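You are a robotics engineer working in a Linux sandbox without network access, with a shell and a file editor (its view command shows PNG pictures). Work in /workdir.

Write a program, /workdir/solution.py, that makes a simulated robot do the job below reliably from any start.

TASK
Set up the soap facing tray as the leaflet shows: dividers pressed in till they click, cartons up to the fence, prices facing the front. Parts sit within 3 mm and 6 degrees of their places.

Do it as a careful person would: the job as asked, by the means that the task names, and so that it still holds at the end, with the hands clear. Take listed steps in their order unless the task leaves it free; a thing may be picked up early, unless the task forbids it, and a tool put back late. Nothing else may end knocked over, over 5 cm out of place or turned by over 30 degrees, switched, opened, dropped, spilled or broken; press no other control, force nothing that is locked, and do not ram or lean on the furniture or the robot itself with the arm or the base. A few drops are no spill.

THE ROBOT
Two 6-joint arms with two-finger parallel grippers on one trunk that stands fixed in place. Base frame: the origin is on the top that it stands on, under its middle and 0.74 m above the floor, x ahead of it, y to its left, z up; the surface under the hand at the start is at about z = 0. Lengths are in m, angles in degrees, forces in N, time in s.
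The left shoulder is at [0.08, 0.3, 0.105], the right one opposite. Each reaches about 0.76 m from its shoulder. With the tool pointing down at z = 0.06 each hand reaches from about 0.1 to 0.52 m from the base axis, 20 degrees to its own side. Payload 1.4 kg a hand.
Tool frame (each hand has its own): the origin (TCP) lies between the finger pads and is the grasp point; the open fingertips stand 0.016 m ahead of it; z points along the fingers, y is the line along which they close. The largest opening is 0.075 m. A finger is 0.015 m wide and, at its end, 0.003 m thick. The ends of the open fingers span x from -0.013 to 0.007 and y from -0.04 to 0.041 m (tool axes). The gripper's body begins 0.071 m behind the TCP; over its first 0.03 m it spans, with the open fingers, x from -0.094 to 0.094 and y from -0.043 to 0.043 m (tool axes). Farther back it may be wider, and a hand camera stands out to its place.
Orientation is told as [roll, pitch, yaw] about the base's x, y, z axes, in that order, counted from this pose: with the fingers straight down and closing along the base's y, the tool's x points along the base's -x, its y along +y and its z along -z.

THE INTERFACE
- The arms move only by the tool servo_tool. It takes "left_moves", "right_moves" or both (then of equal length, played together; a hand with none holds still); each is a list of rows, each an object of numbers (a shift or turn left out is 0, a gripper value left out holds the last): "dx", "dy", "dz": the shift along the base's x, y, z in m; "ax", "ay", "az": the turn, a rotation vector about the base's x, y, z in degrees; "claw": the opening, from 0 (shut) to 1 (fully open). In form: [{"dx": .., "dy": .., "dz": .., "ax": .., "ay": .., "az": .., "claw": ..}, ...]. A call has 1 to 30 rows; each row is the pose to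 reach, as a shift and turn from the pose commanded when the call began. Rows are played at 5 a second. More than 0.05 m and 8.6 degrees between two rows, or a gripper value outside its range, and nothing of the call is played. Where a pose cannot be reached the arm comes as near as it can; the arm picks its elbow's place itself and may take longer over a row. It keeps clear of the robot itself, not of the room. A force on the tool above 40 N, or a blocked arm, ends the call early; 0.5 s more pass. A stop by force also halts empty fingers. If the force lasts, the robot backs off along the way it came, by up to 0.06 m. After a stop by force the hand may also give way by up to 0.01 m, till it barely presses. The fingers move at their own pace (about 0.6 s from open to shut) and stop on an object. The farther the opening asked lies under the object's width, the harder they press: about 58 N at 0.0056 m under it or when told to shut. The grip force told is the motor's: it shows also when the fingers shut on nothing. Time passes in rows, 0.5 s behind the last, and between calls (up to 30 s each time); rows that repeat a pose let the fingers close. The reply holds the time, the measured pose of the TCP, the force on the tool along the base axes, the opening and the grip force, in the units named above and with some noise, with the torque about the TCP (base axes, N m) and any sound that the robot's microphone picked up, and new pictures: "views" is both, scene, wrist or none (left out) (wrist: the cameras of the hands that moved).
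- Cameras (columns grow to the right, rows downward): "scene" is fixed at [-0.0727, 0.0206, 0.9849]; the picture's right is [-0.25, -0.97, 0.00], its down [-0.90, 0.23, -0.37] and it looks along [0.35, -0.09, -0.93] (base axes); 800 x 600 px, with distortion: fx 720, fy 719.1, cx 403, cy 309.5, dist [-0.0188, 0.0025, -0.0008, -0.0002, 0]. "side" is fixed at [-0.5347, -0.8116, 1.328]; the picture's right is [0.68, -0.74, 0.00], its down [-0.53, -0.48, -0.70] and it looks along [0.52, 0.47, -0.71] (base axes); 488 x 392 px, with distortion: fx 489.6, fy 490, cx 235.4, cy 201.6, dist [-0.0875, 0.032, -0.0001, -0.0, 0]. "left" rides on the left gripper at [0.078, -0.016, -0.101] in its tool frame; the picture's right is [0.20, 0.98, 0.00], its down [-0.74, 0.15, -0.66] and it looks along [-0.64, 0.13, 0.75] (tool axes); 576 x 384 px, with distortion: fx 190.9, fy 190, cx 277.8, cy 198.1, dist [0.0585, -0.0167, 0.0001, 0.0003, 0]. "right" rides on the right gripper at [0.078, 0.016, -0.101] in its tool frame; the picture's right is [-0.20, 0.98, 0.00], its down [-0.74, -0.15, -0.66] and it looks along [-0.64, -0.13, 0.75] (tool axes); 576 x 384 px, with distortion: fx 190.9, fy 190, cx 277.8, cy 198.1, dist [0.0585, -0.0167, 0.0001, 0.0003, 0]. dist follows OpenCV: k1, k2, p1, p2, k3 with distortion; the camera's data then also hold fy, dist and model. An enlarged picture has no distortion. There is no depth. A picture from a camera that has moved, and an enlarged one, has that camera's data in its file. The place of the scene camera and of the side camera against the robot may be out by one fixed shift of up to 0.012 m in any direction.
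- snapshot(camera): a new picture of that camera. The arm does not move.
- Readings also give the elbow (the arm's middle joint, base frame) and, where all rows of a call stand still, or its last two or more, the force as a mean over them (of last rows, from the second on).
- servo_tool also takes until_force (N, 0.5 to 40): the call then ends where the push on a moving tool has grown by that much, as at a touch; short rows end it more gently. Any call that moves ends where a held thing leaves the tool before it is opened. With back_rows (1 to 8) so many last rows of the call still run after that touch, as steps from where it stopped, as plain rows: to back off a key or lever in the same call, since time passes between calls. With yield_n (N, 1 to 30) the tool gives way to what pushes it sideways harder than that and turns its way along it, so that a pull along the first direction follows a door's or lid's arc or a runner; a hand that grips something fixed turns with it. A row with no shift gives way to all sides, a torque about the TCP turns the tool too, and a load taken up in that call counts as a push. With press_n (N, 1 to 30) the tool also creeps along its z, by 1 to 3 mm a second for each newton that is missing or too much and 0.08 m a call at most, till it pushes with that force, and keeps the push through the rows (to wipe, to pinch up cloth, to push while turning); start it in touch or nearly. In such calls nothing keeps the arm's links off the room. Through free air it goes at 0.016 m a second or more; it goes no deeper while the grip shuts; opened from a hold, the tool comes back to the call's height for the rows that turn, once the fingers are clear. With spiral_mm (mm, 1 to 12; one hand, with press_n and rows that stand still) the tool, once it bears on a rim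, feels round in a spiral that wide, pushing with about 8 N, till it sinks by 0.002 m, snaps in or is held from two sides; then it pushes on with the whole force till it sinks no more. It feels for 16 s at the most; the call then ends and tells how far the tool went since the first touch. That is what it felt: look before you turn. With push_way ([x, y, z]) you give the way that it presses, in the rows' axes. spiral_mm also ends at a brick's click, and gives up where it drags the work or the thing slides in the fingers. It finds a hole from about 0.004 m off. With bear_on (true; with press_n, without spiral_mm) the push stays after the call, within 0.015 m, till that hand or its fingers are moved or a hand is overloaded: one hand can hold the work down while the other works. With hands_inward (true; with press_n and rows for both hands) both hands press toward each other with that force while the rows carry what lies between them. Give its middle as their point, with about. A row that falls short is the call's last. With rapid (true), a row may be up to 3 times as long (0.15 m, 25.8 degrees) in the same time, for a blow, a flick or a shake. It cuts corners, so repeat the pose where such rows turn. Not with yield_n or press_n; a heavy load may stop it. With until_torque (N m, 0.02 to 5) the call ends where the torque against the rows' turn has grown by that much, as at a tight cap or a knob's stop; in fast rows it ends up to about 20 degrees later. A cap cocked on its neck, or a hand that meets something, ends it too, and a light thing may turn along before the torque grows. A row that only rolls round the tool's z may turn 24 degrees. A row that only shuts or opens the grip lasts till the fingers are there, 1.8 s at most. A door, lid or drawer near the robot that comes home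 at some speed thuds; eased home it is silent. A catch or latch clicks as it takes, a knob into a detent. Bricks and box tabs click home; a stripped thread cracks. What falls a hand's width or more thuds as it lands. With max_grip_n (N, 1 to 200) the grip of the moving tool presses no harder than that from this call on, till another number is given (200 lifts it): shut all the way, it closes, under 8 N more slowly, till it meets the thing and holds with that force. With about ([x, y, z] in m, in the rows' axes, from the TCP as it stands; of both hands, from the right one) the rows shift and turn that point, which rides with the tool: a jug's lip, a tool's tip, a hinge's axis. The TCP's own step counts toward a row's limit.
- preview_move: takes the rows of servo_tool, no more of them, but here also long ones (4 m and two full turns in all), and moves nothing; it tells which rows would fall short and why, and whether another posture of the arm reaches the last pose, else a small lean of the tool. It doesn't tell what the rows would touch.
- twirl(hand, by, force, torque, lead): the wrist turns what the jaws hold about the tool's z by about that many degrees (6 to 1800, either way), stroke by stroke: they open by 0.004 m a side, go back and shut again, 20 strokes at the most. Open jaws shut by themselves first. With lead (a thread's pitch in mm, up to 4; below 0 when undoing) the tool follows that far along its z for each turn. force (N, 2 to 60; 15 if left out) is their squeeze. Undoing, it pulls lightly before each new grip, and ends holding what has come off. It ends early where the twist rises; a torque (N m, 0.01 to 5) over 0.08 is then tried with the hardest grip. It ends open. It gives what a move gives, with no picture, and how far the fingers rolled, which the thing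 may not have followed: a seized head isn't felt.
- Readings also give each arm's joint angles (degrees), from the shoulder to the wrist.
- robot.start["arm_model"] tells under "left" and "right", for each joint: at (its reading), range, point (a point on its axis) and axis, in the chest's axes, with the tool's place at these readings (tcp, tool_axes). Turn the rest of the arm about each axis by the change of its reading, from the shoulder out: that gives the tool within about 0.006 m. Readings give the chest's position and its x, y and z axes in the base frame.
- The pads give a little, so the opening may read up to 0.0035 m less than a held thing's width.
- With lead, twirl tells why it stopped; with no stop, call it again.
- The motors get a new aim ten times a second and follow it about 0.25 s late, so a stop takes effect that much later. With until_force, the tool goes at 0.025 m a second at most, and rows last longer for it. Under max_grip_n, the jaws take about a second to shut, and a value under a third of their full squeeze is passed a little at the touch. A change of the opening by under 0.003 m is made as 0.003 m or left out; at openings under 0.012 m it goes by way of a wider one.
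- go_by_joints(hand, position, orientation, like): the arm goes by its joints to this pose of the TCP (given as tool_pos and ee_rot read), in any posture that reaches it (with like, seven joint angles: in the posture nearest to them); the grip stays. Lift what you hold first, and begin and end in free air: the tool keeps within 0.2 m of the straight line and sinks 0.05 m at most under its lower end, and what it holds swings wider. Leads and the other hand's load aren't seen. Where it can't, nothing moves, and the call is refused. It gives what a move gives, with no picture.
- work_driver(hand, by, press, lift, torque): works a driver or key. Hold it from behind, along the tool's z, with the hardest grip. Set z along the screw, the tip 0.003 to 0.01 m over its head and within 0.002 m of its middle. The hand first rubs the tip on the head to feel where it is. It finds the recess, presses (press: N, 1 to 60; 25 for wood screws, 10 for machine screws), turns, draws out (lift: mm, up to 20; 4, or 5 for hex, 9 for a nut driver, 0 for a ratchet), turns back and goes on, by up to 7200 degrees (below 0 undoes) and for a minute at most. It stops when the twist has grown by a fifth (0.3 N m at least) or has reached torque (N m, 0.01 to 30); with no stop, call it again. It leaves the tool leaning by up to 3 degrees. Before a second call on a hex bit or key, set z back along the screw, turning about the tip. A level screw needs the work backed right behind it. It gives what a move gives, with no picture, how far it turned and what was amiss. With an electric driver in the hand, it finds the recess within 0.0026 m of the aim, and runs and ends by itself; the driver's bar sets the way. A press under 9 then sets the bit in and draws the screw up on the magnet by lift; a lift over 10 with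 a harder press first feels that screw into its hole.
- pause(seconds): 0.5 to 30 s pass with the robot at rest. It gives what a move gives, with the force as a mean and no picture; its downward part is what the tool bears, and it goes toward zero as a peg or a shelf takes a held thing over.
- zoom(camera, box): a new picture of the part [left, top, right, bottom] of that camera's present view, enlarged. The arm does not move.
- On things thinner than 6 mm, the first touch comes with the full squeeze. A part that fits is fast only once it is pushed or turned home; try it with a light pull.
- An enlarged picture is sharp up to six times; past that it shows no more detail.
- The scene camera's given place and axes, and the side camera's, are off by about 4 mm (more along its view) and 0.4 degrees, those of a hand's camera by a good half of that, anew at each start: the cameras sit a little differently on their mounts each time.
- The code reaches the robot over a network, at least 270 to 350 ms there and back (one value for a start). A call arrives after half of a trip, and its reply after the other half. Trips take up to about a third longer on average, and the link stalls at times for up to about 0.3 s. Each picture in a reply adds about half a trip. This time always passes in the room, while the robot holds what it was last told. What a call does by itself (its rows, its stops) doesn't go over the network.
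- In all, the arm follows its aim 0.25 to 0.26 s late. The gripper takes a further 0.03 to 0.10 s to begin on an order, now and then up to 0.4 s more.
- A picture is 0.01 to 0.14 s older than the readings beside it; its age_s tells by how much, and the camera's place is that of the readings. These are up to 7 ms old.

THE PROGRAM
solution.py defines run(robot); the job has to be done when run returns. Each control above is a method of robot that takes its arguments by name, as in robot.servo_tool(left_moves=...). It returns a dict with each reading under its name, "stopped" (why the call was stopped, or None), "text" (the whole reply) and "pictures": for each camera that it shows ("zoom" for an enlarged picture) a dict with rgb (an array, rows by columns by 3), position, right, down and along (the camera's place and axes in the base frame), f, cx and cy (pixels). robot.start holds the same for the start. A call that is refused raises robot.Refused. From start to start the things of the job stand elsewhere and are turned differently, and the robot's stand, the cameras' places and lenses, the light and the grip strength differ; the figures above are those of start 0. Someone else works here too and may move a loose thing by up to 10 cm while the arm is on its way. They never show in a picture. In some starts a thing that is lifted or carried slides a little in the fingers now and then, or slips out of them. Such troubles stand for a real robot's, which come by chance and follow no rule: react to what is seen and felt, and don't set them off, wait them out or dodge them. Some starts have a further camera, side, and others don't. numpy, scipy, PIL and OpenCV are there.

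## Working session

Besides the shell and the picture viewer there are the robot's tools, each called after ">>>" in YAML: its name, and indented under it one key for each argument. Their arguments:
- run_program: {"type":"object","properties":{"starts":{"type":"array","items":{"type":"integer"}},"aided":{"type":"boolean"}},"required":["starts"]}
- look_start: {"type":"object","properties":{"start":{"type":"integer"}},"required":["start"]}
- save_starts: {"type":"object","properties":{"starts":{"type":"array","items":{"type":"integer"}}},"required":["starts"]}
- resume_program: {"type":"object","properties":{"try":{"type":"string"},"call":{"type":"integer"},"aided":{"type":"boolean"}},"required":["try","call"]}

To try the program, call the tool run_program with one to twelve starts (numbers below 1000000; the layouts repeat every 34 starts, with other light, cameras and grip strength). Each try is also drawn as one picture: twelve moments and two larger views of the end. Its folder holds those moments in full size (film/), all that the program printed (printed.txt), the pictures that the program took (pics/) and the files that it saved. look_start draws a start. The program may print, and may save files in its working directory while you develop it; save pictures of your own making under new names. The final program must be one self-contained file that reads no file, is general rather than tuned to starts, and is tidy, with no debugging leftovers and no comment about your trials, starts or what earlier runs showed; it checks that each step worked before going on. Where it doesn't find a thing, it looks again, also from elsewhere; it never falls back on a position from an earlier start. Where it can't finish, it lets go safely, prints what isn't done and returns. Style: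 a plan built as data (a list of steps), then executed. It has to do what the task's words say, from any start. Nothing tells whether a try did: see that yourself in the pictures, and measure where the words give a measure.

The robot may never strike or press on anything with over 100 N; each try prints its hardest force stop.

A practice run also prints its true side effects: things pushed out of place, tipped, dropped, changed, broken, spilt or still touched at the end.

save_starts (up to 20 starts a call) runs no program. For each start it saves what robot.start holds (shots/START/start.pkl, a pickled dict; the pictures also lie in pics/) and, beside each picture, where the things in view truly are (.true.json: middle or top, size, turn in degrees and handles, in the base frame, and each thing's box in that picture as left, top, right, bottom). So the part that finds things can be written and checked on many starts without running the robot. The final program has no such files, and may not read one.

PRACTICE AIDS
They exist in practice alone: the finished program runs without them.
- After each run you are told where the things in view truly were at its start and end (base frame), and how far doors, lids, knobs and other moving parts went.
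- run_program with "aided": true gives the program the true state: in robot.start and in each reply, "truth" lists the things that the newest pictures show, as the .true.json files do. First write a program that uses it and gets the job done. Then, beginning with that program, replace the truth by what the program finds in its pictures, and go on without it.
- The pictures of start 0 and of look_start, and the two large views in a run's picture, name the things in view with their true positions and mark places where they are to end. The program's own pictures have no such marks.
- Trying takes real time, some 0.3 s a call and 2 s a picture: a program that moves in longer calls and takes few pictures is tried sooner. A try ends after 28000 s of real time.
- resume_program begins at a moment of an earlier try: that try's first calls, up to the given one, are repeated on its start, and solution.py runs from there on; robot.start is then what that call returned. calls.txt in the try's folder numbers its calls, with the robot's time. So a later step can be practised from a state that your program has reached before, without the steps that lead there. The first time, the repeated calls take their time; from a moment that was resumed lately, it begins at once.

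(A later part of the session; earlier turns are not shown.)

```bash
cd /workdir; cat src/m_job.py; cat src/f_world.py
```

```text
# ---------------------------------------------------------------- the job

class Job(Hands):
    """Works through a plan. Whether a step is done is judged anew from what the cameras show after every move."""

    TRIES, REFITS, TOLERANCE = 12, 3, 3 * MM

    def __init__(self, robot):
        super().__init__(robot)
        self.steps, self.done, self.tries, self.refits = [], {}, Counter(), Counter()

    def seat(self, step):
        return self.tray.pose @ shift(*np.array(step[1]) * MM)

    def occupant(self, step):
        """The part that stands at the step's place, well or badly."""
        near = [t for t in self.world.named(step[0]) if norm(t.place[:2] - self.seat(step)[:2, 3]) < 0.015]
        return near[0] if near else None

    def misfit(self, step):
        """How far the step's part is off its place; infinite if it is not in its seat."""
        part = self.occupant(step) if self.world.named("tray") else None
        if part is None or part.astray or any(arm.load is part for arm in self.arms):
            return np.inf
        if part.kind == "divider" and self.world.is_fast(part):
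            return 0.0
        seats = [self.seat(step) @ T for T in [UPRIGHT] + ALIKE[part.kind]]
        off = min((strays(part, seat) for seat in seats if is_near(part.pose, seat)), default=np.inf)
        return max(off, 0.01) if part.kind == "divider" else off

    def is_done(self, step):
        """A part has to come well within its tolerance; after that it is left alone unless it gets near the limit."""
        self.done[step] = self.misfit(step) < self.TOLERANCE - (0.5 if self.done.get(step) else 1.2) * MM
        return self.done[step]

    def check_seating(self, step):
        """A part that has just been put in, but does not show where its guides would hold it, must be sitting on them."""
        part = self.occupant(step) if self.misfit(step) < np.inf and not self.done.get(step) else None
        if part and not self.world.is_fast(part) and off_guides(part.kind, part.pose, self.seat(step)) > 2.6 * MM:
            trace('ON GUIDES', part.name, off_guides(part.kind, part.pose, self.seat(step)))  #DBG
            part.astray, part.doubt = True, 3 * MM

    def next_step(self):
        """The first step that is not done, leaving out those whose part is in its seat and cannot be bettered."""
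        return next((step for step in self.steps if not self.is_done(step)
                     and (self.misfit(step) == np.inf or self.refits[step] < self.REFITS)), None)

    def blockers(self, step):
        """The parts of later steps that stand in this step's lane, where its part has to come down."""
        later = [other for other in self.steps[self.steps.index(step) + 1:] if other[0] == step[0] and other[1][0] == step[1][0]]
        return [self.occupant(other) for other in later if self.misfit(other) < np.inf and self.misfit(step) == np.inf]

    def route(self, step):
        """The legs that bring the step nearer to being done. What has fallen on the tray goes first, then what blocks the lane."""
        self.look_for("tray")
        blockers = self.blockers(step)
        placed = [self.occupant(other) for other in self.steps if other != step and self.misfit(other) < 0.01 and self.occupant(other) not in blockers]
        self.look_for(step[0], 1 + sum(part.name == step[0] for part in placed))
        loose = [t for t in self.world.things if t.kind in HOLDS and t not in placed]
        wanted = blockers or [t for t in loose if t.name == step[0]]
        fallen = [t for t in self.world.seated() if t.astray and t in loose]
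        parts = [arm.load for arm in self.arms if arm.load] or fallen + [t for t in wanted if self.occupant(step) in (None, t) and t not in fallen]
        planners = [Planner(self.arms, self.world.things, self.clutter, self.tried, part, self.seat(step), eager) for part in parts for eager in (False, True)]
        for planner in sorted(planners, key=lambda p: (p.part not in fallen, p.eager, p.eager or p.direct[0], norm(p.part.place - self.seat(step)[:3, 3]))):
            price, legs = planner.route(loose) if planner.part in wanted else planner.put_away()
            if legs:
                trace('route', round(price, 1), legs[0].part.name, np.round(legs[0].part.place, 3), [(leg.arm.side, np.round(leg.tool[:3, 1:], 2).T.tolist()) for leg in legs], 'last' if legs[-1].is_last else np.round(legs[-1].to[:3, 3], 3), 'in place' * legs[0].in_place, 'EAGER' * planner.eager)  #DBG
                return legs
        self.world.suspects.update(parts)
        raise Trouble(f"no hand can bring the {step[0]} to its place")

    def regroup(self):
        """Clears the view and looks at the table."""
        for _ in range(3):
            try:
                self.withdraw()
                return self.survey()
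            except Trouble as trouble:
                trace('TROUBLE', trouble)  #DBG
                print(f"While drawing back: {trouble}.")
        raise Trouble("the hands cannot get clear")

    def farthest_first(self, stage):
        """Of parts that are alike, the one with the longest way goes first: it has the choice, and empty slots to rest in."""
        parts = self.world.named(stage[0][0])
        if not parts or any(step[0] != stage[0][0] for step in stage):
            return stage
        return sorted(stage, key=lambda step: -sum(norm(t.place - self.seat(step)[:3, 3]) for t in parts))

    def work_through(self, plan):
        self.regroup()
        for stage in plan:
            self.steps += self.farthest_first(stage)
            while step := self.next_step():
                self.tries[step] += 1
                self.refits[step] += self.misfit(step) < np.inf
                trace('=====', step, self.tries[step], round(_tm.time() - _T0))  #DBG
                save_state(self)  #DBG
                if self.tries[step] > self.TRIES:
                    raise Trouble(f"the {step[0]} cannot be brought to its place")
                try:
                    self.go(self.route(step))
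                except Trouble as trouble:
                    trace('TROUBLE', trouble)  #DBG
                    print(f"At the {step[0]}: {trouble}.")
                self.regroup()
                self.check_seating(step)

    def finish(self):
        """Sets down whatever is still held, and takes the hands clear."""
        for _ in range(3):
            try:
                self.withdraw()
                for part in [arm.load for arm in self.arms if arm.load]:
                    legs = Planner(self.arms, self.world.things, self.clutter, self.tried, part, part.pose).put_away()[1]
                    if legs:
                        self.go(legs)
                        self.withdraw()
                return
            except Trouble as trouble:
                print(f"While finishing: {trouble}.")


def run(robot):
    job = Job(robot)
    try:
        job.begin()
        job.work_through(PLAN)
    except Trouble as trouble:
        print(f"Giving up: {trouble}.")
    job.finish()
    for step in (step for stage in PLAN for step in stage if job.misfit(step) > Job.TOLERANCE):
        print(f"Not done: the {step[0]} at {step[1]} mm on the tray.")

# ---------------------------------------------------------------- where everything is

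def resting(name, *turns):
    """Poses on the table, one for each of the given turns."""
    return [moved(T, -Z * apply(T, SHAPES[name].corners)[:, 2].min()) for T in turns]


def flat_freedom(things, shift_by, turn_by, lift=0.0, tilt=0.0):
    return Freedom(things, frame(None, things[0].place), (shift_by, shift_by, lift, tilt, tilt, turn_by))


def joined(*parts):
    return Shape([Solid(apply(pose, s.corners) / MM, s.paint) for name, pose in parts for s in SHAPES[name].solids])


UPRIGHT, ON_BACK, ON_FACE = np.eye(4), turn(X, -np.pi / 2), turn(X, np.pi / 2)
HALF_TURNS = [turn(axis, np.pi) for axis in (Z, X, Y)]
SIX_SIDES = [UPRIGHT, ON_BACK, ON_FACE, turn(Y, -np.pi / 2), turn(Y, np.pi / 2), HALF_TURNS[1]]

# What comes as one: its name, the paint to look for, that paint's area from above, and its members.
GROUPS = [
    ("tray", "plate", 0.03, [("tray", UPRIGHT)]),
    ("stand", "red", 0.002, [("stand", UPRIGHT), ("fence", shift(0, 0, 0.0225))]),
    ("rack", "wood", 0.015, [("rack", UPRIGHT)] + [("divider", shift(x * MM, 0, 0.033)) for x in RACK_SLOTS]),
    ("rail", "wood", 0.006, [("rail", UPRIGHT)])]

# The parts by paint: name, how many, and how they lie if they come loose.
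LOOSE = {
    "blue": [("sled", 3, [UPRIGHT])], "white": [("divider", 4, [])], "red": [("fence", 1, [])],
    **{paint: [(f"{paint} carton", 2, [UPRIGHT]), (f"{paint} ticket", 1, [ON_BACK])] for paint in LANES}}
# The slots that take a part: the holder, and the part's middle there (mm).
SLOTS = {"divider": [("tray", (x, 3.4, 33)) for x in SOCKETS] + [("rack", (x, 0, 33)) for x in RACK_SLOTS],
         "fence": [("stand", (0, 0, 22.5))]}
# The turns after which a part has nearly the same outline, but is another way round.
MISTAKABLE = {"divider": HALF_TURNS[1:2], "fence": [], "carton": HALF_TURNS[1:2], "sled": [], "ticket": HALF_TURNS}
ASTRAY_DOUBT = np.array([3 * MM] * 3 + [5 * DEG] * 3)
TURN_DOUBT = {"tray": 0.02, "stand": 0.02, "rail": 0.02, "rack": 0.03, "fence": 0.03, "sled": 0.05, "divider": 0.05}


def empty_slots(name, things):
    """The poses that a part can have in empty slots, each with its holder."""
    slots = [(holder.pose @ shift(*np.array(at) * MM), holder) for owner, at in SLOTS.get(name, ()) for holder in things if holder.name == owner]
    return [(pose, holder) for pose, holder in slots if all(norm(t.place - pose[:3, 3]) > 0.015 for t in things if t.name == name)]


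def paint_share(camera, around, thing):
    """The share of the thing's upper faces that shows in its paint, of what should show."""
    paint, view = thing.shape.solids[0].paint, camera.close_up(thing.corners)
    uv = view.project(thing.corners)[0]
    uv = pixel_grid(uv.min(0), uv.max(0), 2)
    _, owner, paints, normal = cast(view, [thing] + around, uv)
    uv = uv[(owner == 0) & (paints == PAINT_NUMBER[paint]) & (normal[:, 2] > 0.7) & view.inside(uv)]
    return (Survey.classify(tone(view.colours(uv))[None] - camera.table)[paint] > 0.4).mean() if len(uv) > 20 else 0.7


def print_vote(view, around, ticket):
    """How well the face that a ticket turns to the camera agrees with its pose, from -1.5 to 1.5.

    Only the label has print, and the heavy print of the price lies in its lower half."""
    front = unit(ticket.place - view.pose[:3, 3]) @ ticket.pose[:3, 1]
    spots = np.mgrid[-13.5:14:1.5, :1, -6:6.1:1].transpose(1, 2, 3, 0)[:, 0] * MM - 5.3 * MM * np.sign(front) * Y
    uv = view.project(apply(ticket.pose, spots))[0]
    seen = (cast(view, [ticket] + around, uv.reshape(-1, 2))[1] == 0).reshape(uv.shape[:2]) & view.inside(uv)
    seen, bright = seen & seen[:, ::-1], tone(view.colours(uv))[..., 0]
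    if abs(front) < 0.25 or (seen[1:] & seen[:-1]).mean() < 0.25:
        return 0.0
    printed = np.clip((np.abs(np.diff(bright, axis=0))[seen[1:] & seen[:-1]].mean() - 0.055) / 0.035, -1, 1)
    upright = np.tanh((bright - bright[:, ::-1])[:, 6:][seen[:, 6:]].mean() / 0.12)
    return printed + 0.5 * upright if front > 0 else -printed


def best_fit(view, around, part, spread):
    """Fits a part, free to shift and turn, in each way round that it might be mistaken for. Earlier pictures keep their vote.

    Gives the share of its edges that show."""
    results = []
    for flip in [UPRIGHT] + MISTAKABLE[part.kind]:
        trial = Thing(part.name, part.pose @ flip)
        for scale in (1, 0.4):
            fit = Fit([view], around + [trial], [trial], [Freedom([trial], shift(*apply(trial.pose, trial.shape.middle)), scale * spread)], 6)
        share = fit.share(trial) * min(1.0, fit.count.get(trial, 0) / 60) + 0.02 + 0.03 * (trial.pose[2, 2] > 0.9)
        vote = share + part.lead * (flip is UPRIGHT) + (0.18 * print_vote(view, around, trial) if part.kind == "ticket" else 0)
        results.append((vote, len(results), share, trial.pose))
    trace('   flips', part.name, round(part.lead, 2), np.round([r[2] for r in results], 2), np.round([r[0] for r in results], 2))  #DBG
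    vote, k, share, part.pose = max(results)
    part.lead = min(0.2, vote - max((other[0] for other in results if other[1] != k), default=0))
    return share


class World:
    """The things on the table, as the cameras show them."""

    def __init__(self):
        self.things, self.groups, self.suspects = [], {group[0]: group for group in GROUPS}, set()
        self.fast, self.unseen, self.forgotten, self.backdrop = [], [], [], {}

    def named(self, name):
        return [t for t in self.things if t.name == name]

    def riders(self, holder):
        """The parts that stand in a tray, rack or stand."""
        def stands_in(part):
            local = apply(inv(holder.pose), part.place)
            return (np.abs(local[:2]) < holder.shape.hi[:2]).all() and local[2] < 0.056

        return [t for t in self.things if holder.name in self.groups and t.name not in (*self.groups, "leaflet") and stands_in(t)]

    def seated(self):
        return [t for tray in self.named("tray") for t in self.riders(tray)]

    def is_fast(self, thing):
        """Whether this is a divider in a socket that has clicked."""
        return thing.kind == "divider" and any(norm((tray.pose @ seat)[:3, 3] - thing.place) < 0.01 for tray in self.named("tray") for seat in self.fast)

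    def forget(self, thing):
        """Gives up the place of a thing. A holder will be looked for with what stood in it."""
        lost = [thing] + self.riders(thing)
        if thing.name in self.groups:
            self.groups[thing.name] = *self.groups[thing.name][:3], [(t.name, inv(thing.pose) @ t.pose) for t in lost]
        self.things, self.forgotten = [t for t in self.things if t not in lost], self.forgotten + lost

    def review(self, camera, view, blockers, held):
        """Checks each thing against a view, and forgets those that are gone.

        What is on the tray, and what seems to have moved, is looked at closely."""
        seated = [t for t in self.seated() if t not in held and not self.is_fast(t)]
        close = {*self.suspects, *seated, *(self.named("tray") if seated else ())}
        self.unseen = []
        for thing in sorted(self.things, key=lambda t: t.name not in self.groups):
            if thing not in self.things or thing in held or thing.name == "leaflet" or self.is_fast(thing):
                continue
            if thing in close or not self.is_steady(view, thing, blockers):
                thing.doubt = max(0.4 * MM if thing in seated else 1.6 * MM, thing.astray * 2 * MM)
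                if not self.is_there(camera, thing, blockers):
                    trace('FORGET', thing.name)  #DBG
                    self.forget(thing)
                    self.unseen += [thing] * (thing in seated and not thing.astray)
        self.suspects = set()

    def is_there(self, camera, thing, blockers):
        """Fits a thing, with what stands in it, near its known place.

        The farther off it is found, the better its edges have to fit; and much better if its paint does not show."""
        group = {t: t.pose for t in [thing] + self.riders(thing)}
        around = [t for t in self.things if t is not thing] + blockers
        bare = 0.65 if not thing.astray and thing in self.seated() else 0.42
        for doubt in (1, 3):
            share = self.inspect(camera, list(group), blockers, doubt)
            least = 0.2 if thing.name in self.groups else np.interp(paint_share(camera, around, thing), (0.6, 0.8), (bare, 0.2))
            trace('   inspect' if thing in self.suspects or doubt > 1 else '   seated', thing.name, share and round(share, 2), round(least, 2), np.round(gap(group[thing], thing.pose)[[0, 1, 5]] * 1000, 1), seat_error(self, thing))  #DBG
            if share is not None and share > min(max(least, 0.57), least + 40 * norm(thing.place - group[thing][:3, 3])):
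                return True
            for t, pose in group.items():
                t.pose = pose
            if share is None:
                return True
        return False

    def is_steady(self, view, thing, blockers):
        """Whether a view shows the thing at its place, or at least nothing against that."""
        fit = Fit([view], self.things + blockers, [thing], [flat_freedom([thing], 0.0015, 0.015)], pitch=2.5)
        fit.undo()
        trace('   review', thing.name, round(fit.share(thing), 2), fit.count.get(thing, 0), np.round(fit.freedoms[0].change[:2] * 1000, 1)) if not fit.share(thing) > 0.5 else 0  #DBG
        return fit.count.get(thing, 0) < 25 or (fit.share(thing) > 0.45 and norm(fit.freedoms[0].change[:2]) < 0.003)

    def is_complete(self):
        return all(self.named(name) for name in (*self.groups, "leaflet")) and all(paint in self.backdrop and not self.missing(paint) for paint in LOOSE)

    def inspect(self, camera, things, blockers, doubt=1.0):
        """Fits things that move as one to an enlarged picture; gives the share of their edges that it shows, or None if they are hidden."""
        view, first = camera.close_up(corners_of(things)), things[0]
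        around = [t for t in self.things if t not in things] + blockers
        fit = Fit([view], around + things, things, [flat_freedom(things, 0.003 * doubt, TURN_DOUBT.get(first.kind, 0.1))], round(8 * doubt))
        if first.kind == "ticket" and first.pose[2, 1] < -0.7:
            first.pose = max((first.pose, first.pose @ HALF_TURNS[2]), key=lambda pose: print_vote(view, around, Thing(first.name, pose)))
        return fit.share(*things) if sum(fit.count.values()) >= 30 else None

    def find_leaflet(self, survey, blockers):
        """Finds the leaflet, which faces the robot, by its coloured drawings and then by its outline, in light or in shade."""
        shape, stack = joined(("leaflet", UPRIGHT)), survey.evidence(1.0)
        shape.middle = np.array([0.106, 0.016, 0.033])
        found = [survey.match(shape, "green", [UPRIGHT], seed, stack, np.arange(-93, -86, 3) * DEG, 0.02)
                 for seed in survey.seeds("green", 0.0005, 14)]
        pose, agree = max(found, key=lambda f: f[1], default=(None, 0))
        if agree > 0.3:
            sheets = [Thing("sheet", pose, sheet) for sheet in SHEETS]
            scores = [Fit([survey.view], self.things + blockers + [t], [t], [flat_freedom([t], 0.008, 0.04)], 8).score for t in sheets]
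            trace('leaflet', round(agree, 2), np.round(scores))  #DBG
            self.things.append(Thing("leaflet", sheets[np.argmax(scores)].pose))
            survey.claim(self.things[-1])

    def find_group(self, camera, survey, blockers, name, paint, area, members):
        shape, stack, found = joined(*members), survey.evidence(1.0), []
        for seed in survey.seeds(paint, area, 6):
            pose, agree = survey.match(shape, paint, [UPRIGHT], seed, stack, np.arange(-np.pi, 0, 6 * DEG))
            for flip in ((0, np.pi) if name == "tray" else (0,)) if agree > 0.15 else ():
                things = [Thing(n, pose @ turn(Z, flip) @ T) for n, T in members]
                fit = Fit([survey.view], self.things + things + blockers, things, [flat_freedom(things, 0.005, 0.04)], 8)
                found.append((agree + 0.7 * max(fit.share(t) for t in things[:2]), len(found), agree, things))
        found = sorted(found, reverse=True)[:3]
        found = [(agree + (self.inspect(camera, things, blockers) or 0), k, agree, things)
                 for score, k, agree, things in found if score > max(0.4, found[0][0] - 0.3)]
        trace(name, np.round([f[0] for f in found], 2))  #DBG
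        SCORES.append((name, sorted([f[0] for f in found])[::-1][:1]))  #DBG
        if found and max(found)[0] > (0.55 if name == "rail" else 0.7):
            self.things += max(found)[3]
            for thing in max(found)[3]:
                survey.claim(thing)

    def find_loose(self, camera, survey, blockers, paint):
        """Adds the best match of a missing part that lies on the table as usual; tells whether there was one."""
        stack, found = survey.evidence(0.6), []
        for seed in survey.seeds(paint, 0.001, 8):
            for name, usual in self.missing(paint):
                for rest in resting(name, *usual):
                    for half in (0, np.pi) if name == "sled" else (0,):
                        turns = half + np.arange(0, np.pi, 12 * DEG)
                        pose, agree = survey.match(SHAPES[name], paint, [rest], seed, stack, turns)
                        if agree > 0.15:
                            thing = Thing(name, pose)
                            fit = Fit([survey.view], self.things + [thing] + blockers, [thing], [flat_freedom([thing], 0.003, 0.1)], 6)
                            found.append((agree + 0.7 * fit.share(thing), len(found), agree, thing))
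        found = sorted(found, reverse=True)[:4]
        trace(paint, [(f[3].kind, round(f[0], 2)) for f in found])  #DBG
        found = [(0.6 * agree + (self.inspect(camera, [thing], blockers) or 0), k, agree, thing)
                 for score, k, agree, thing in found if score > max(0.4, found[0][0] - 0.3)]
        trace('   ', [(f[3].kind, round(f[0], 2), round(f[2], 2)) for f in found])  #DBG
        if not found or max(found)[0] < 0.75:
            return False
        SCORES.append((max(found)[3].name, [max(found)[0]]))  #DBG
        self.things.append(max(found)[3])
        survey.claim(self.things[-1])
        return True

    def distrust(self, part):
        """How much less a match counts for each time that such a part was wrongly taken to be there."""
        return 0.07 * sum(t.astray and t.name == part.name and norm(t.place - part.place) < 0.025 for t in self.forgotten)

    def find_slotted(self, camera, blockers, name):
        """Adds a missing part if it has fallen into a slot; tells whether it has."""
        for pose, holder in empty_slots(name, self.things):
            part = Thing(name, pose)
            share = best_fit(camera.close_up(holder.corners), self.things + blockers, part, 0.6 * ASTRAY_DOUBT)
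            trace('slot', holder.name, round(share, 2), np.round(gap(pose, part.pose) * 1000, 1))  #DBG
            if share - self.distrust(part) > 0.68 and norm(part.place - pose[:3, 3]) < 0.012:
                part.astray = True
                self.things.append(part)
                return True
        return False

    def find_astray(self, camera, survey, blockers, paint):
        """Adds a missing part that lies anyhow, if a patch of its paint turns out to be one; tells whether one did.

        The part has to cover paint that no known thing explains."""
        view, around, relief = survey.view, self.things + blockers, Relief(self.things)
        seen, against = survey.unexplained(paint, around)
        if camera.name == "scene":
            seen = seen * (1 - self.backdrop.get(paint, 0))
        seen, size = np.clip((seen - 0.2) / 0.65, 0, 1), 0.001 * view.f / view.pose[2, 3]
        if paint in LANES:
            near = cv2.dilate(cv2.GaussianBlur(seen, (0, 0), 2 * size), np.ones((int(40 * size) | 1,) * 2, np.uint8))
            seen = np.minimum(seen + near * survey.unexplained("white", around)[0], 1)
            seen = cv2.morphologyEx(seen, cv2.MORPH_CLOSE, np.ones((int(12 * size) | 1,) * 2, np.uint8))

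        def worth(part):
            share = best_fit(camera.close_up(part.corners, 6), around, part, ASTRAY_DOUBT)
            covered = seen[outline(view, part)]
            return share - self.distrust(part) - 2 * max(0, 0.35 - covered.sum() / max(covered.size, 1))

        dense = cv2.GaussianBlur(seen, (0, 0), (12 if paint in LANES else 25) * size)
        for _ in range(5):
            _, peak, _, seed = cv2.minMaxLoc(dense)
            cv2.circle(dense, seed, int(60 * size), 0, -1)
            found = sorted(((score / size ** 2, Thing(name, pose)) for name, _ in self.missing(paint) if peak > 0.06
                            for score, pose in likely_poses(view, seen - against, relief, name, seed)), key=lambda f: -f[0])
            fits = [(worth(part) + 0.3 * (score / found[0][0] - 1), k, part)
                    for k, (score, part) in enumerate(found[:10]) if score > max(130, 0.55 * found[0][0])]
            trace('astray', paint, seed, round(peak, 2), [round(f[0]) for f in found[:4]], [(round(float(f[0]), 2), f[2].kind, np.round(f[2].place * 1000).tolist(), np.round(f[2].pose[2, :3], 1).tolist()) for f in sorted(fits, reverse=True)[:3]])  #DBG
            if fits and max(fits)[0] > 0.52:
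                part = max(fits)[2]
                relief.settle(part, view.pose[:3, 3])
                part.astray, part.doubt = True, 3 * MM
                self.things.append(part)
                survey.claim(part)
                return True
        return False

    def missing(self, paint):
        return [(name, usual) for name, count, usual in LOOSE[paint] if len(self.named(name)) < count]

    def restore(self, test):
        """Takes back parts that could not be made out in the tray, if they have not turned up elsewhere and pass a test."""
        for part in self.unseen:
            wanted = part not in self.things and any(name == part.name for paint in LOOSE for name, _ in self.missing(paint))
            room = clearances(apply(part.pose, part_skin(part.name)), [t for t in self.things if t.astray], 0.01).min()
            if wanted and room > -4 * MM and test(part):
                trace('RESTORE', part.name)  #DBG
                self.things.append(part)

    def search(self, camera, view, blockers):
        """Looks in a camera's view for whatever has no known place."""
        survey = Survey(view, blockers + self.things + self.unseen)
        camera.table = survey.table
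        if not self.named("leaflet"):
            self.find_leaflet(survey, blockers)
        for group in self.groups.values():
            if not self.named(group[0]):
                self.find_group(camera, survey, blockers, *group)
        for paint in (paint for paint in LOOSE if paint not in self.backdrop or camera.name != "scene"):
            while self.missing(paint) and self.find_loose(camera, survey, blockers, paint):
                pass
        for name in (name for paint in LOOSE for name, _ in self.missing(paint) if all(part.name != name for part in self.unseen)):
            self.find_slotted(camera, blockers, name)
        for paint in sorted(LOOSE, key=lambda paint: sum(part.name in dict(self.missing(paint)) for part in self.unseen) >= len(self.missing(paint))):
            while self.missing(paint) and self.find_astray(camera, survey, blockers, paint):
                self.restore(lambda part: self.is_there(camera, part, blockers))
        self.restore(lambda part: True)
        return survey

    def note_backdrop(self, survey):
        """What shows of a paint when all its parts have first been found is no part of the kit."""
        for paint in (paint for paint in LOOSE if paint not in self.backdrop and not self.missing(paint)):
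            self.backdrop[paint] = cv2.dilate(survey.maps[paint] * survey.open, np.ones((3, 3), np.uint8)).clip(0, 1)
```

```bash
cd /workdir; cat src/g_arm.py; cat dev/ed.py
```

```text
# ---------------------------------------------------------------- the arms

class Trouble(Exception):
    """A step did not go as planned; the things have to be looked at again."""


class Offset:
    """A Kalman filter for how the tool truly lies against its reading.

    Its states: the joints' offsets, their sag, a shift and turn of the foot, a shift in the tool,
    and a further offset of each joint that holds only near the last posture."""

    SPREAD = np.r_[[1.3 * DEG] * 6, [0.6 * DEG] * 4, [6 * MM] * 3, [0.3 * DEG] * 3, [1.2 * MM] * 3, [0.22 * DEG] * 6]

    def __init__(self, chain, q):
        self.chain, self.last = chain, q
        self.state, self.cover = np.zeros(len(self.SPREAD)), np.diag(self.SPREAD ** 2)

    def weight(self, q):
        """How much of its greatest load each of the four middle joints bears."""
        T, points, axes = self.chain.forward(q)
        lever = cross(T[..., None, :3, 3] - 0.1 * T[..., None, :3, 2] - points[..., 1:5, :], -Z)
        return (lever * axes[..., 1:5, :]).sum(-1) / (0.4, 0.3, 0.1, 0.1)

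    def nearness(self, q):
        return np.exp(-((q - self.last) ** 2).sum(-1, keepdims=True))

    def bend(self, q):
        bend = self.state[:6] + self.nearness(q) * self.state[-6:]
        bend[..., 1:5] += self.weight(q) * self.state[6:10]
        return bend

    def ends(self):
        foot = shift(*self.chain.points[0])
        return moved(foot, self.state[10:16]) @ inv(foot), shift(*self.state[16:19])

    def pose(self, q):
        """The true poses of the tool at these readings."""
        foot, tip = self.ends()
        return foot @ self.chain.pose(q + self.bend(q)) @ tip

    def joints(self, T):
        """The readings that put the tool at these true poses."""
        foot, tip = self.ends()
        q = self.chain.solve(inv(foot) @ T @ inv(tip))
        return q - self.bend(q - self.bend(q))

    def basis(self, q):
        T, J = self.pose(q), self.chain.jacobian(q + self.bend(q))
        foot = np.r_[cross(np.eye(3), T[:3, 3] - self.chain.points[0]).T, np.eye(3)]
        return np.c_[J, J[:, 1:5] * self.weight(q), np.eye(6, 3), foot, np.r_[T[:3, :3], np.zeros((3, 3))], J]

    def expect(self, q):
        """Moves the filter to this posture; gives the covariance of the tool's pose there."""
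        fade = np.r_[np.ones(len(self.SPREAD) - 6), np.repeat(self.nearness(q), 6)]
        fresh = (1 - fade ** 2) * self.SPREAD ** 2
        fresh[-6:] += (0.08 * DEG) ** 2
        self.state, self.cover, self.last = self.state * fade, self.cover * np.outer(fade, fade) + np.diag(fresh), q
        return self.basis(q) @ self.cover @ self.basis(q).T

    def learn(self, T, cover):
        """Takes in the tool's pose as a picture showed it, with the covariance that was left."""
        H = self.basis(self.last)
        before = H @ self.cover @ H.T
        gain = self.cover @ H.T @ np.linalg.inv(before)
        for _ in range(2):
            self.state = self.state + gain @ gap(self.pose(self.last), T)
        self.cover = self.cover - gain @ (before - cover) @ gain.T


class Arm:
    """Moves one arm. Its joints stick, so each is commanded ahead of its goal by a lead that is learnt on the way."""

    STIFFNESS = np.array([80, 80, 80, 10, 10, 10.0])
    SCATTER = np.array([0.1, 0.15, 0.22, 0.12, 0.1, 0.1]) * DEG
    CHOICES = np.array([[k >> j & 1 for j in range(6)] for k in range(64)], bool)
    FULL = 0.075

    def __init__(self, call, start, side):
        self.call, self.side, self.sign = call, side, 1 if side == "left" else -1
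        self.chain = Chain(start, side)
        self.read(start)
        self.camera = Camera(call, side, start["pictures"][side], self.locate)
        self.mount = self.given_mount = inv(self.chain.pose(self.q)) @ self.camera.whole.given
        self.offset = Offset(self.chain, self.q)
        self.aim, self.in_step, self.parked = self.q, False, False
        self.ahead = np.array([0.3, 0.65, 1.0, 0.35, 0.35, 0.45]) * DEG
        self.behind = np.array([-0.3, -1.3, -0.6, -0.75, -0.35, -0.45]) * DEG
        self.load, self.leg, self.shut, self.unsure = None, None, False, False
        self.grip = self.first_grip = np.eye(4)

    def read(self, reply):
        if f"{self.side}_tool_pos" in reply:
            turned = Rotation.from_euler("xyz", reply[f"{self.side}_ee_rot"], degrees=True).as_matrix()
            self.q = self.chain.solve(frame(turned @ TOOL_DOWN, reply[f"{self.side}_tool_pos"]))
            self.opening, self.squeeze = reply[f"{self.side}_gripper_width"], reply[f"{self.side}_grip_force"]
            self.force, self.torque = (np.array(reply[f"{self.side}_{name}"]) for name in ("contact_force", "torque"))

    def locate(self, view):
        """The hand camera's true pose. A picture brings a fresh reading of the arm with it."""
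        if view:
            self.q = self.chain.solve(view.given @ inv(self.given_mount))
        return self.pose @ self.mount

    @property
    def pose(self):
        return self.offset.pose(self.q)

    @property
    def has_lost(self):
        """Whether the load has left the fingers: they are slack then, or shut on nothing."""
        return bool(self.load) and (self.squeeze < 4 or self.opening < 0.35 * self.leg.width)

    def joints(self, T):
        q = self.offset.joints(T)
        return q, self.chain.margin(q)

    def body(self, q=None, opening=None):
        """The hand and the arm's links as things."""
        q = self.q if q is None else q
        hand = hand_shape(self.sign, round((self.opening if opening is None else opening) / MM))
        return [Thing("hand", self.offset.pose(q), hand), Thing("arm", np.eye(4), arm_shape(self.chain, q))]

    def jump(self, q):
        """Goes to a posture by the robot's own way, after which the commanded pose is known exactly."""
        T = self.chain.pose(q)
        angles = Rotation.from_matrix(T[:3, :3] @ TOOL_DOWN).as_euler("xyz", degrees=True)
        like = np.zeros(7)
        like[self.chain.used] = q / DEG
        self.call("go_by_joints", hand=self.side, position=T[:3, 3].tolist(), orientation=angles.tolist(), like=like.tolist())
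        self.aim, self.in_step, self.parked = q, True, False

    def play(self, aims, opening=None, **options):
        """Commands these postures, with further rows wherever one would be too long."""
        path = [self.aim]
        for q in np.clip(aims, self.chain.lo + 0.003, self.chain.hi - 0.003):
            d = gap(self.chain.pose(path[-1]), self.chain.pose(q))
            path += list(np.linspace(path[-1], q, 2 + int(max(norm(d[:3]) / 0.045, norm(d[3:]) / (7.6 * DEG))))[1:])
        for first in range(1, len(path), 30):
            origin, rows = self.chain.pose(self.aim), []
            for T in self.chain.pose(np.array(path[first:first + 30])):
                d = gap(origin, T)
                rows.append(dict(zip(("dx", "dy", "dz", "ax", "ay", "az"), np.r_[d[:3], d[3:] / DEG].tolist())))
                if opening is not None:
                    rows[-1]["claw"] = float(np.clip(opening / self.FULL, 0, 1))
            self.shut = self.shut if opening is None else opening == 0
            reply = self.call("servo_tool", **{f"{self.side}_moves": rows}, **options)
            self.aim, self.parked = path[first:first + 30][-1], False
            if reply["stopped"] or "out of reach" in reply["text"]:
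                self.aim, self.in_step = self.q, False
                raise Trouble(f"the {self.side} arm was stopped: {reply['stopped'] or 'the pose is out of its reach'}")

    def spaced(self, path, step):
        """Postures along a path, at most `step` apart at the tool and closer at both ends."""
        path = np.vstack([self.q, path])
        poses = self.chain.pose(path)
        steps = [gap(a, b) for a, b in zip(poses, poses[1:])]
        along = np.r_[0, np.cumsum([max(norm(d[:3]), 0.25 * norm(d[3:]), 1e-7) for d in steps])]
        count = int(along[-1] / step) + 1
        pace = np.minimum(np.minimum(np.arange(count + 2) + 1, count + 2 - np.arange(count + 2)), 2) if count > 1 else np.ones(1)
        marks = along[-1] * np.cumsum(pace) / pace.sum()
        return np.array([np.interp(marks, along, joint) for joint in path.T]).T

    def lead(self, way):
        """The lead of each joint for going up or down; one that is to stay is held in the middle of its play."""
        return np.where(way > 0, self.ahead, np.where(way < 0, self.behind, (self.ahead + self.behind) / 2))

    def follow(self, path, step=0.03, free=True, opening=None):
        """Runs along a path of postures. In free air it also learns the leads."""
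        began, stands, way, aims = self.q, self.q, np.zeros(6), []
        for q in self.spaced(path, step):
            due = np.abs(q - stands) > 0.04 * DEG
            way, stands = np.where(due, np.sign(q - stands), way), np.where(due, q, stands)
            aims.append(stands + self.lead(way))
        self.play(aims + aims[-1:], opening)
        if free and np.abs(stands - self.q).max() > 2.5 * DEG:
            self.in_step = False
        elif free:
            self.learn_leads(way, stands - self.q, norm(self.q - began))

    def learn_leads(self, way, short, distance):
        """A joint that ended short of its goal needs more lead that way; after a long move, the other lead shifts too."""
        surprise, shared = 0.6 * np.clip(short, -DEG, DEG) * np.abs(way), 0.6 * min(1.0, distance / 0.3)
        self.ahead = self.ahead + surprise * np.where(way > 0, 1, shared)
        self.behind = np.minimum(self.behind + surprise * np.where(way > 0, shared, 1), self.ahead - 0.1 * DEG)

    def line(self, T, step=0.008, free=True, opening=None):
        """Takes the tool straight to a true pose."""
        here = self.pose
        d = gap(here, T)
        count = int(max(norm(d[:3]) / 0.01, norm(d[3:]) / (3 * DEG))) + 1
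        path, margin = self.joints(np.array([moved(here, d * (k + 1) / count) for k in range(count)]))
        if margin.min() < -1.5 * DEG:
            raise Trouble(f"the {self.side} arm cannot keep a straight line there")
        self.follow(path, step, free, opening)

    def misses(self, T, keys, weights, drop=False):
        """How far points on the tool are from their places at pose T, and how each joint moves them.

        With `drop`, it is what will be left of that once the shoulder alone has done its best."""
        here, J = self.pose, self.chain.jacobian(self.q)
        miss = ((apply(T, keys) - apply(here, keys)) * weights).ravel()
        A = ((J[:3].T + cross(J[3:].T, (keys @ here[:3, :3].T)[:, None])).swapaxes(1, 2) * weights[..., None]).reshape(-1, 6)
        rest = np.eye(len(miss)) - drop * np.outer(unit(A[:, 1]), unit(A[:, 1]))
        return rest @ miss, rest @ A

    def trim(self, T, keys, weights, enough, most=6, drop=False, free=True):
        """Short steps, each by as few joints as will do, until the points are near enough. Gives the miss that is left.

        Before a drop, only the joints that move finely are used. In touch, a joint that stays behind is sent farther."""
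        lag = np.zeros(6)
        for count in range(most + 1):
            miss, A = self.misses(T, keys, weights, drop)
            plans = []
            for used in self.CHOICES[~self.CHOICES[:, 1:3].any(1)] if drop else self.CHOICES:
                B = A * used
                step = np.linalg.solve(B.T @ B + 3e-5 * np.eye(6), B.T @ miss)
                plans.append((norm(miss - B @ step) ** 2 + norm(B * self.SCATTER * (0.5 if drop else 1)) ** 2, len(plans), step))
            _, choice, step = min(plans)
            trace('   trim', drop, round(np.abs(miss).max() * 1000, 2), np.round(step / DEG, 2), np.round(self.q / DEG, 2))  #DBG
            if not choice or np.abs(miss).max() < enough or count == most:
                return np.abs(miss).max()
            goal, lag = self.q + step, lag * (lag * step > 0)
            self.follow([goal + lag], 0.004, free)
            lag = np.clip(lag + 0.6 * (goal - self.q), -DEG, DEG) * (step != 0) * (not free)

    def dropped(self, q, height):
        """The posture with the tool lower by the shoulder alone, which is the way that strays least from what is foreseen."""
        return q - np.eye(6)[1] * height / self.chain.jacobian(q)[2, 1]

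    def drop(self, height):
        self.follow([self.dropped(self.q, height)], 0.003, free=height < 0)

    def over(self, T, height):
        """The pose from which a drop by that height ends at pose T."""
        return self.offset.pose(self.dropped(self.joints(T)[0], -height))

    def push(self, force, torque=(0, 0, 0), rest=None):
        """Pushes straight down, with a torque about the tool's point, by commanding the joints on from where they rest."""
        goal = (self.aim if rest is None else rest) + self.chain.jacobian(self.q).T @ np.r_[-Z * force, torque] / self.STIFFNESS
        self.play([*np.linspace(self.aim, goal, 4)[1:], goal])

    def relax(self):
        """Takes the push off every joint."""
        for _ in range(3):
            goal = self.q + self.lead(np.zeros(6))
            far = np.abs(goal - self.aim).max() > 1.5 * DEG
            self.play(np.linspace(self.aim, goal, 2 + 2 * far)[1:])
            if not far:
                break

    def set_fingers(self, opening, **options):
        self.play([self.aim] * 2, opening, **options)
def sub(f,a,b,n=1):
    f=f if '/' in f else __import__('glob').glob(f'/workdir/src/{f}*.py')[0]
    s=open(f).read(); assert s.count(a)>=1,(f,a); open(f,'w').write(s.replace(a,b) if n==0 else s.replace(a,b,n))
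def between(f,a,b,new):
    """replace from the start of a up to (not including) b"""
    f=f if '/' in f else __import__('glob').glob(f'/workdir/src/{f}*.py')[0]
    s=open(f).read(); i=s.index(a); j=len(s) if b is None else s.index(b,i+1); open(f,'w').write(s[:i]+new+s[j:])
```

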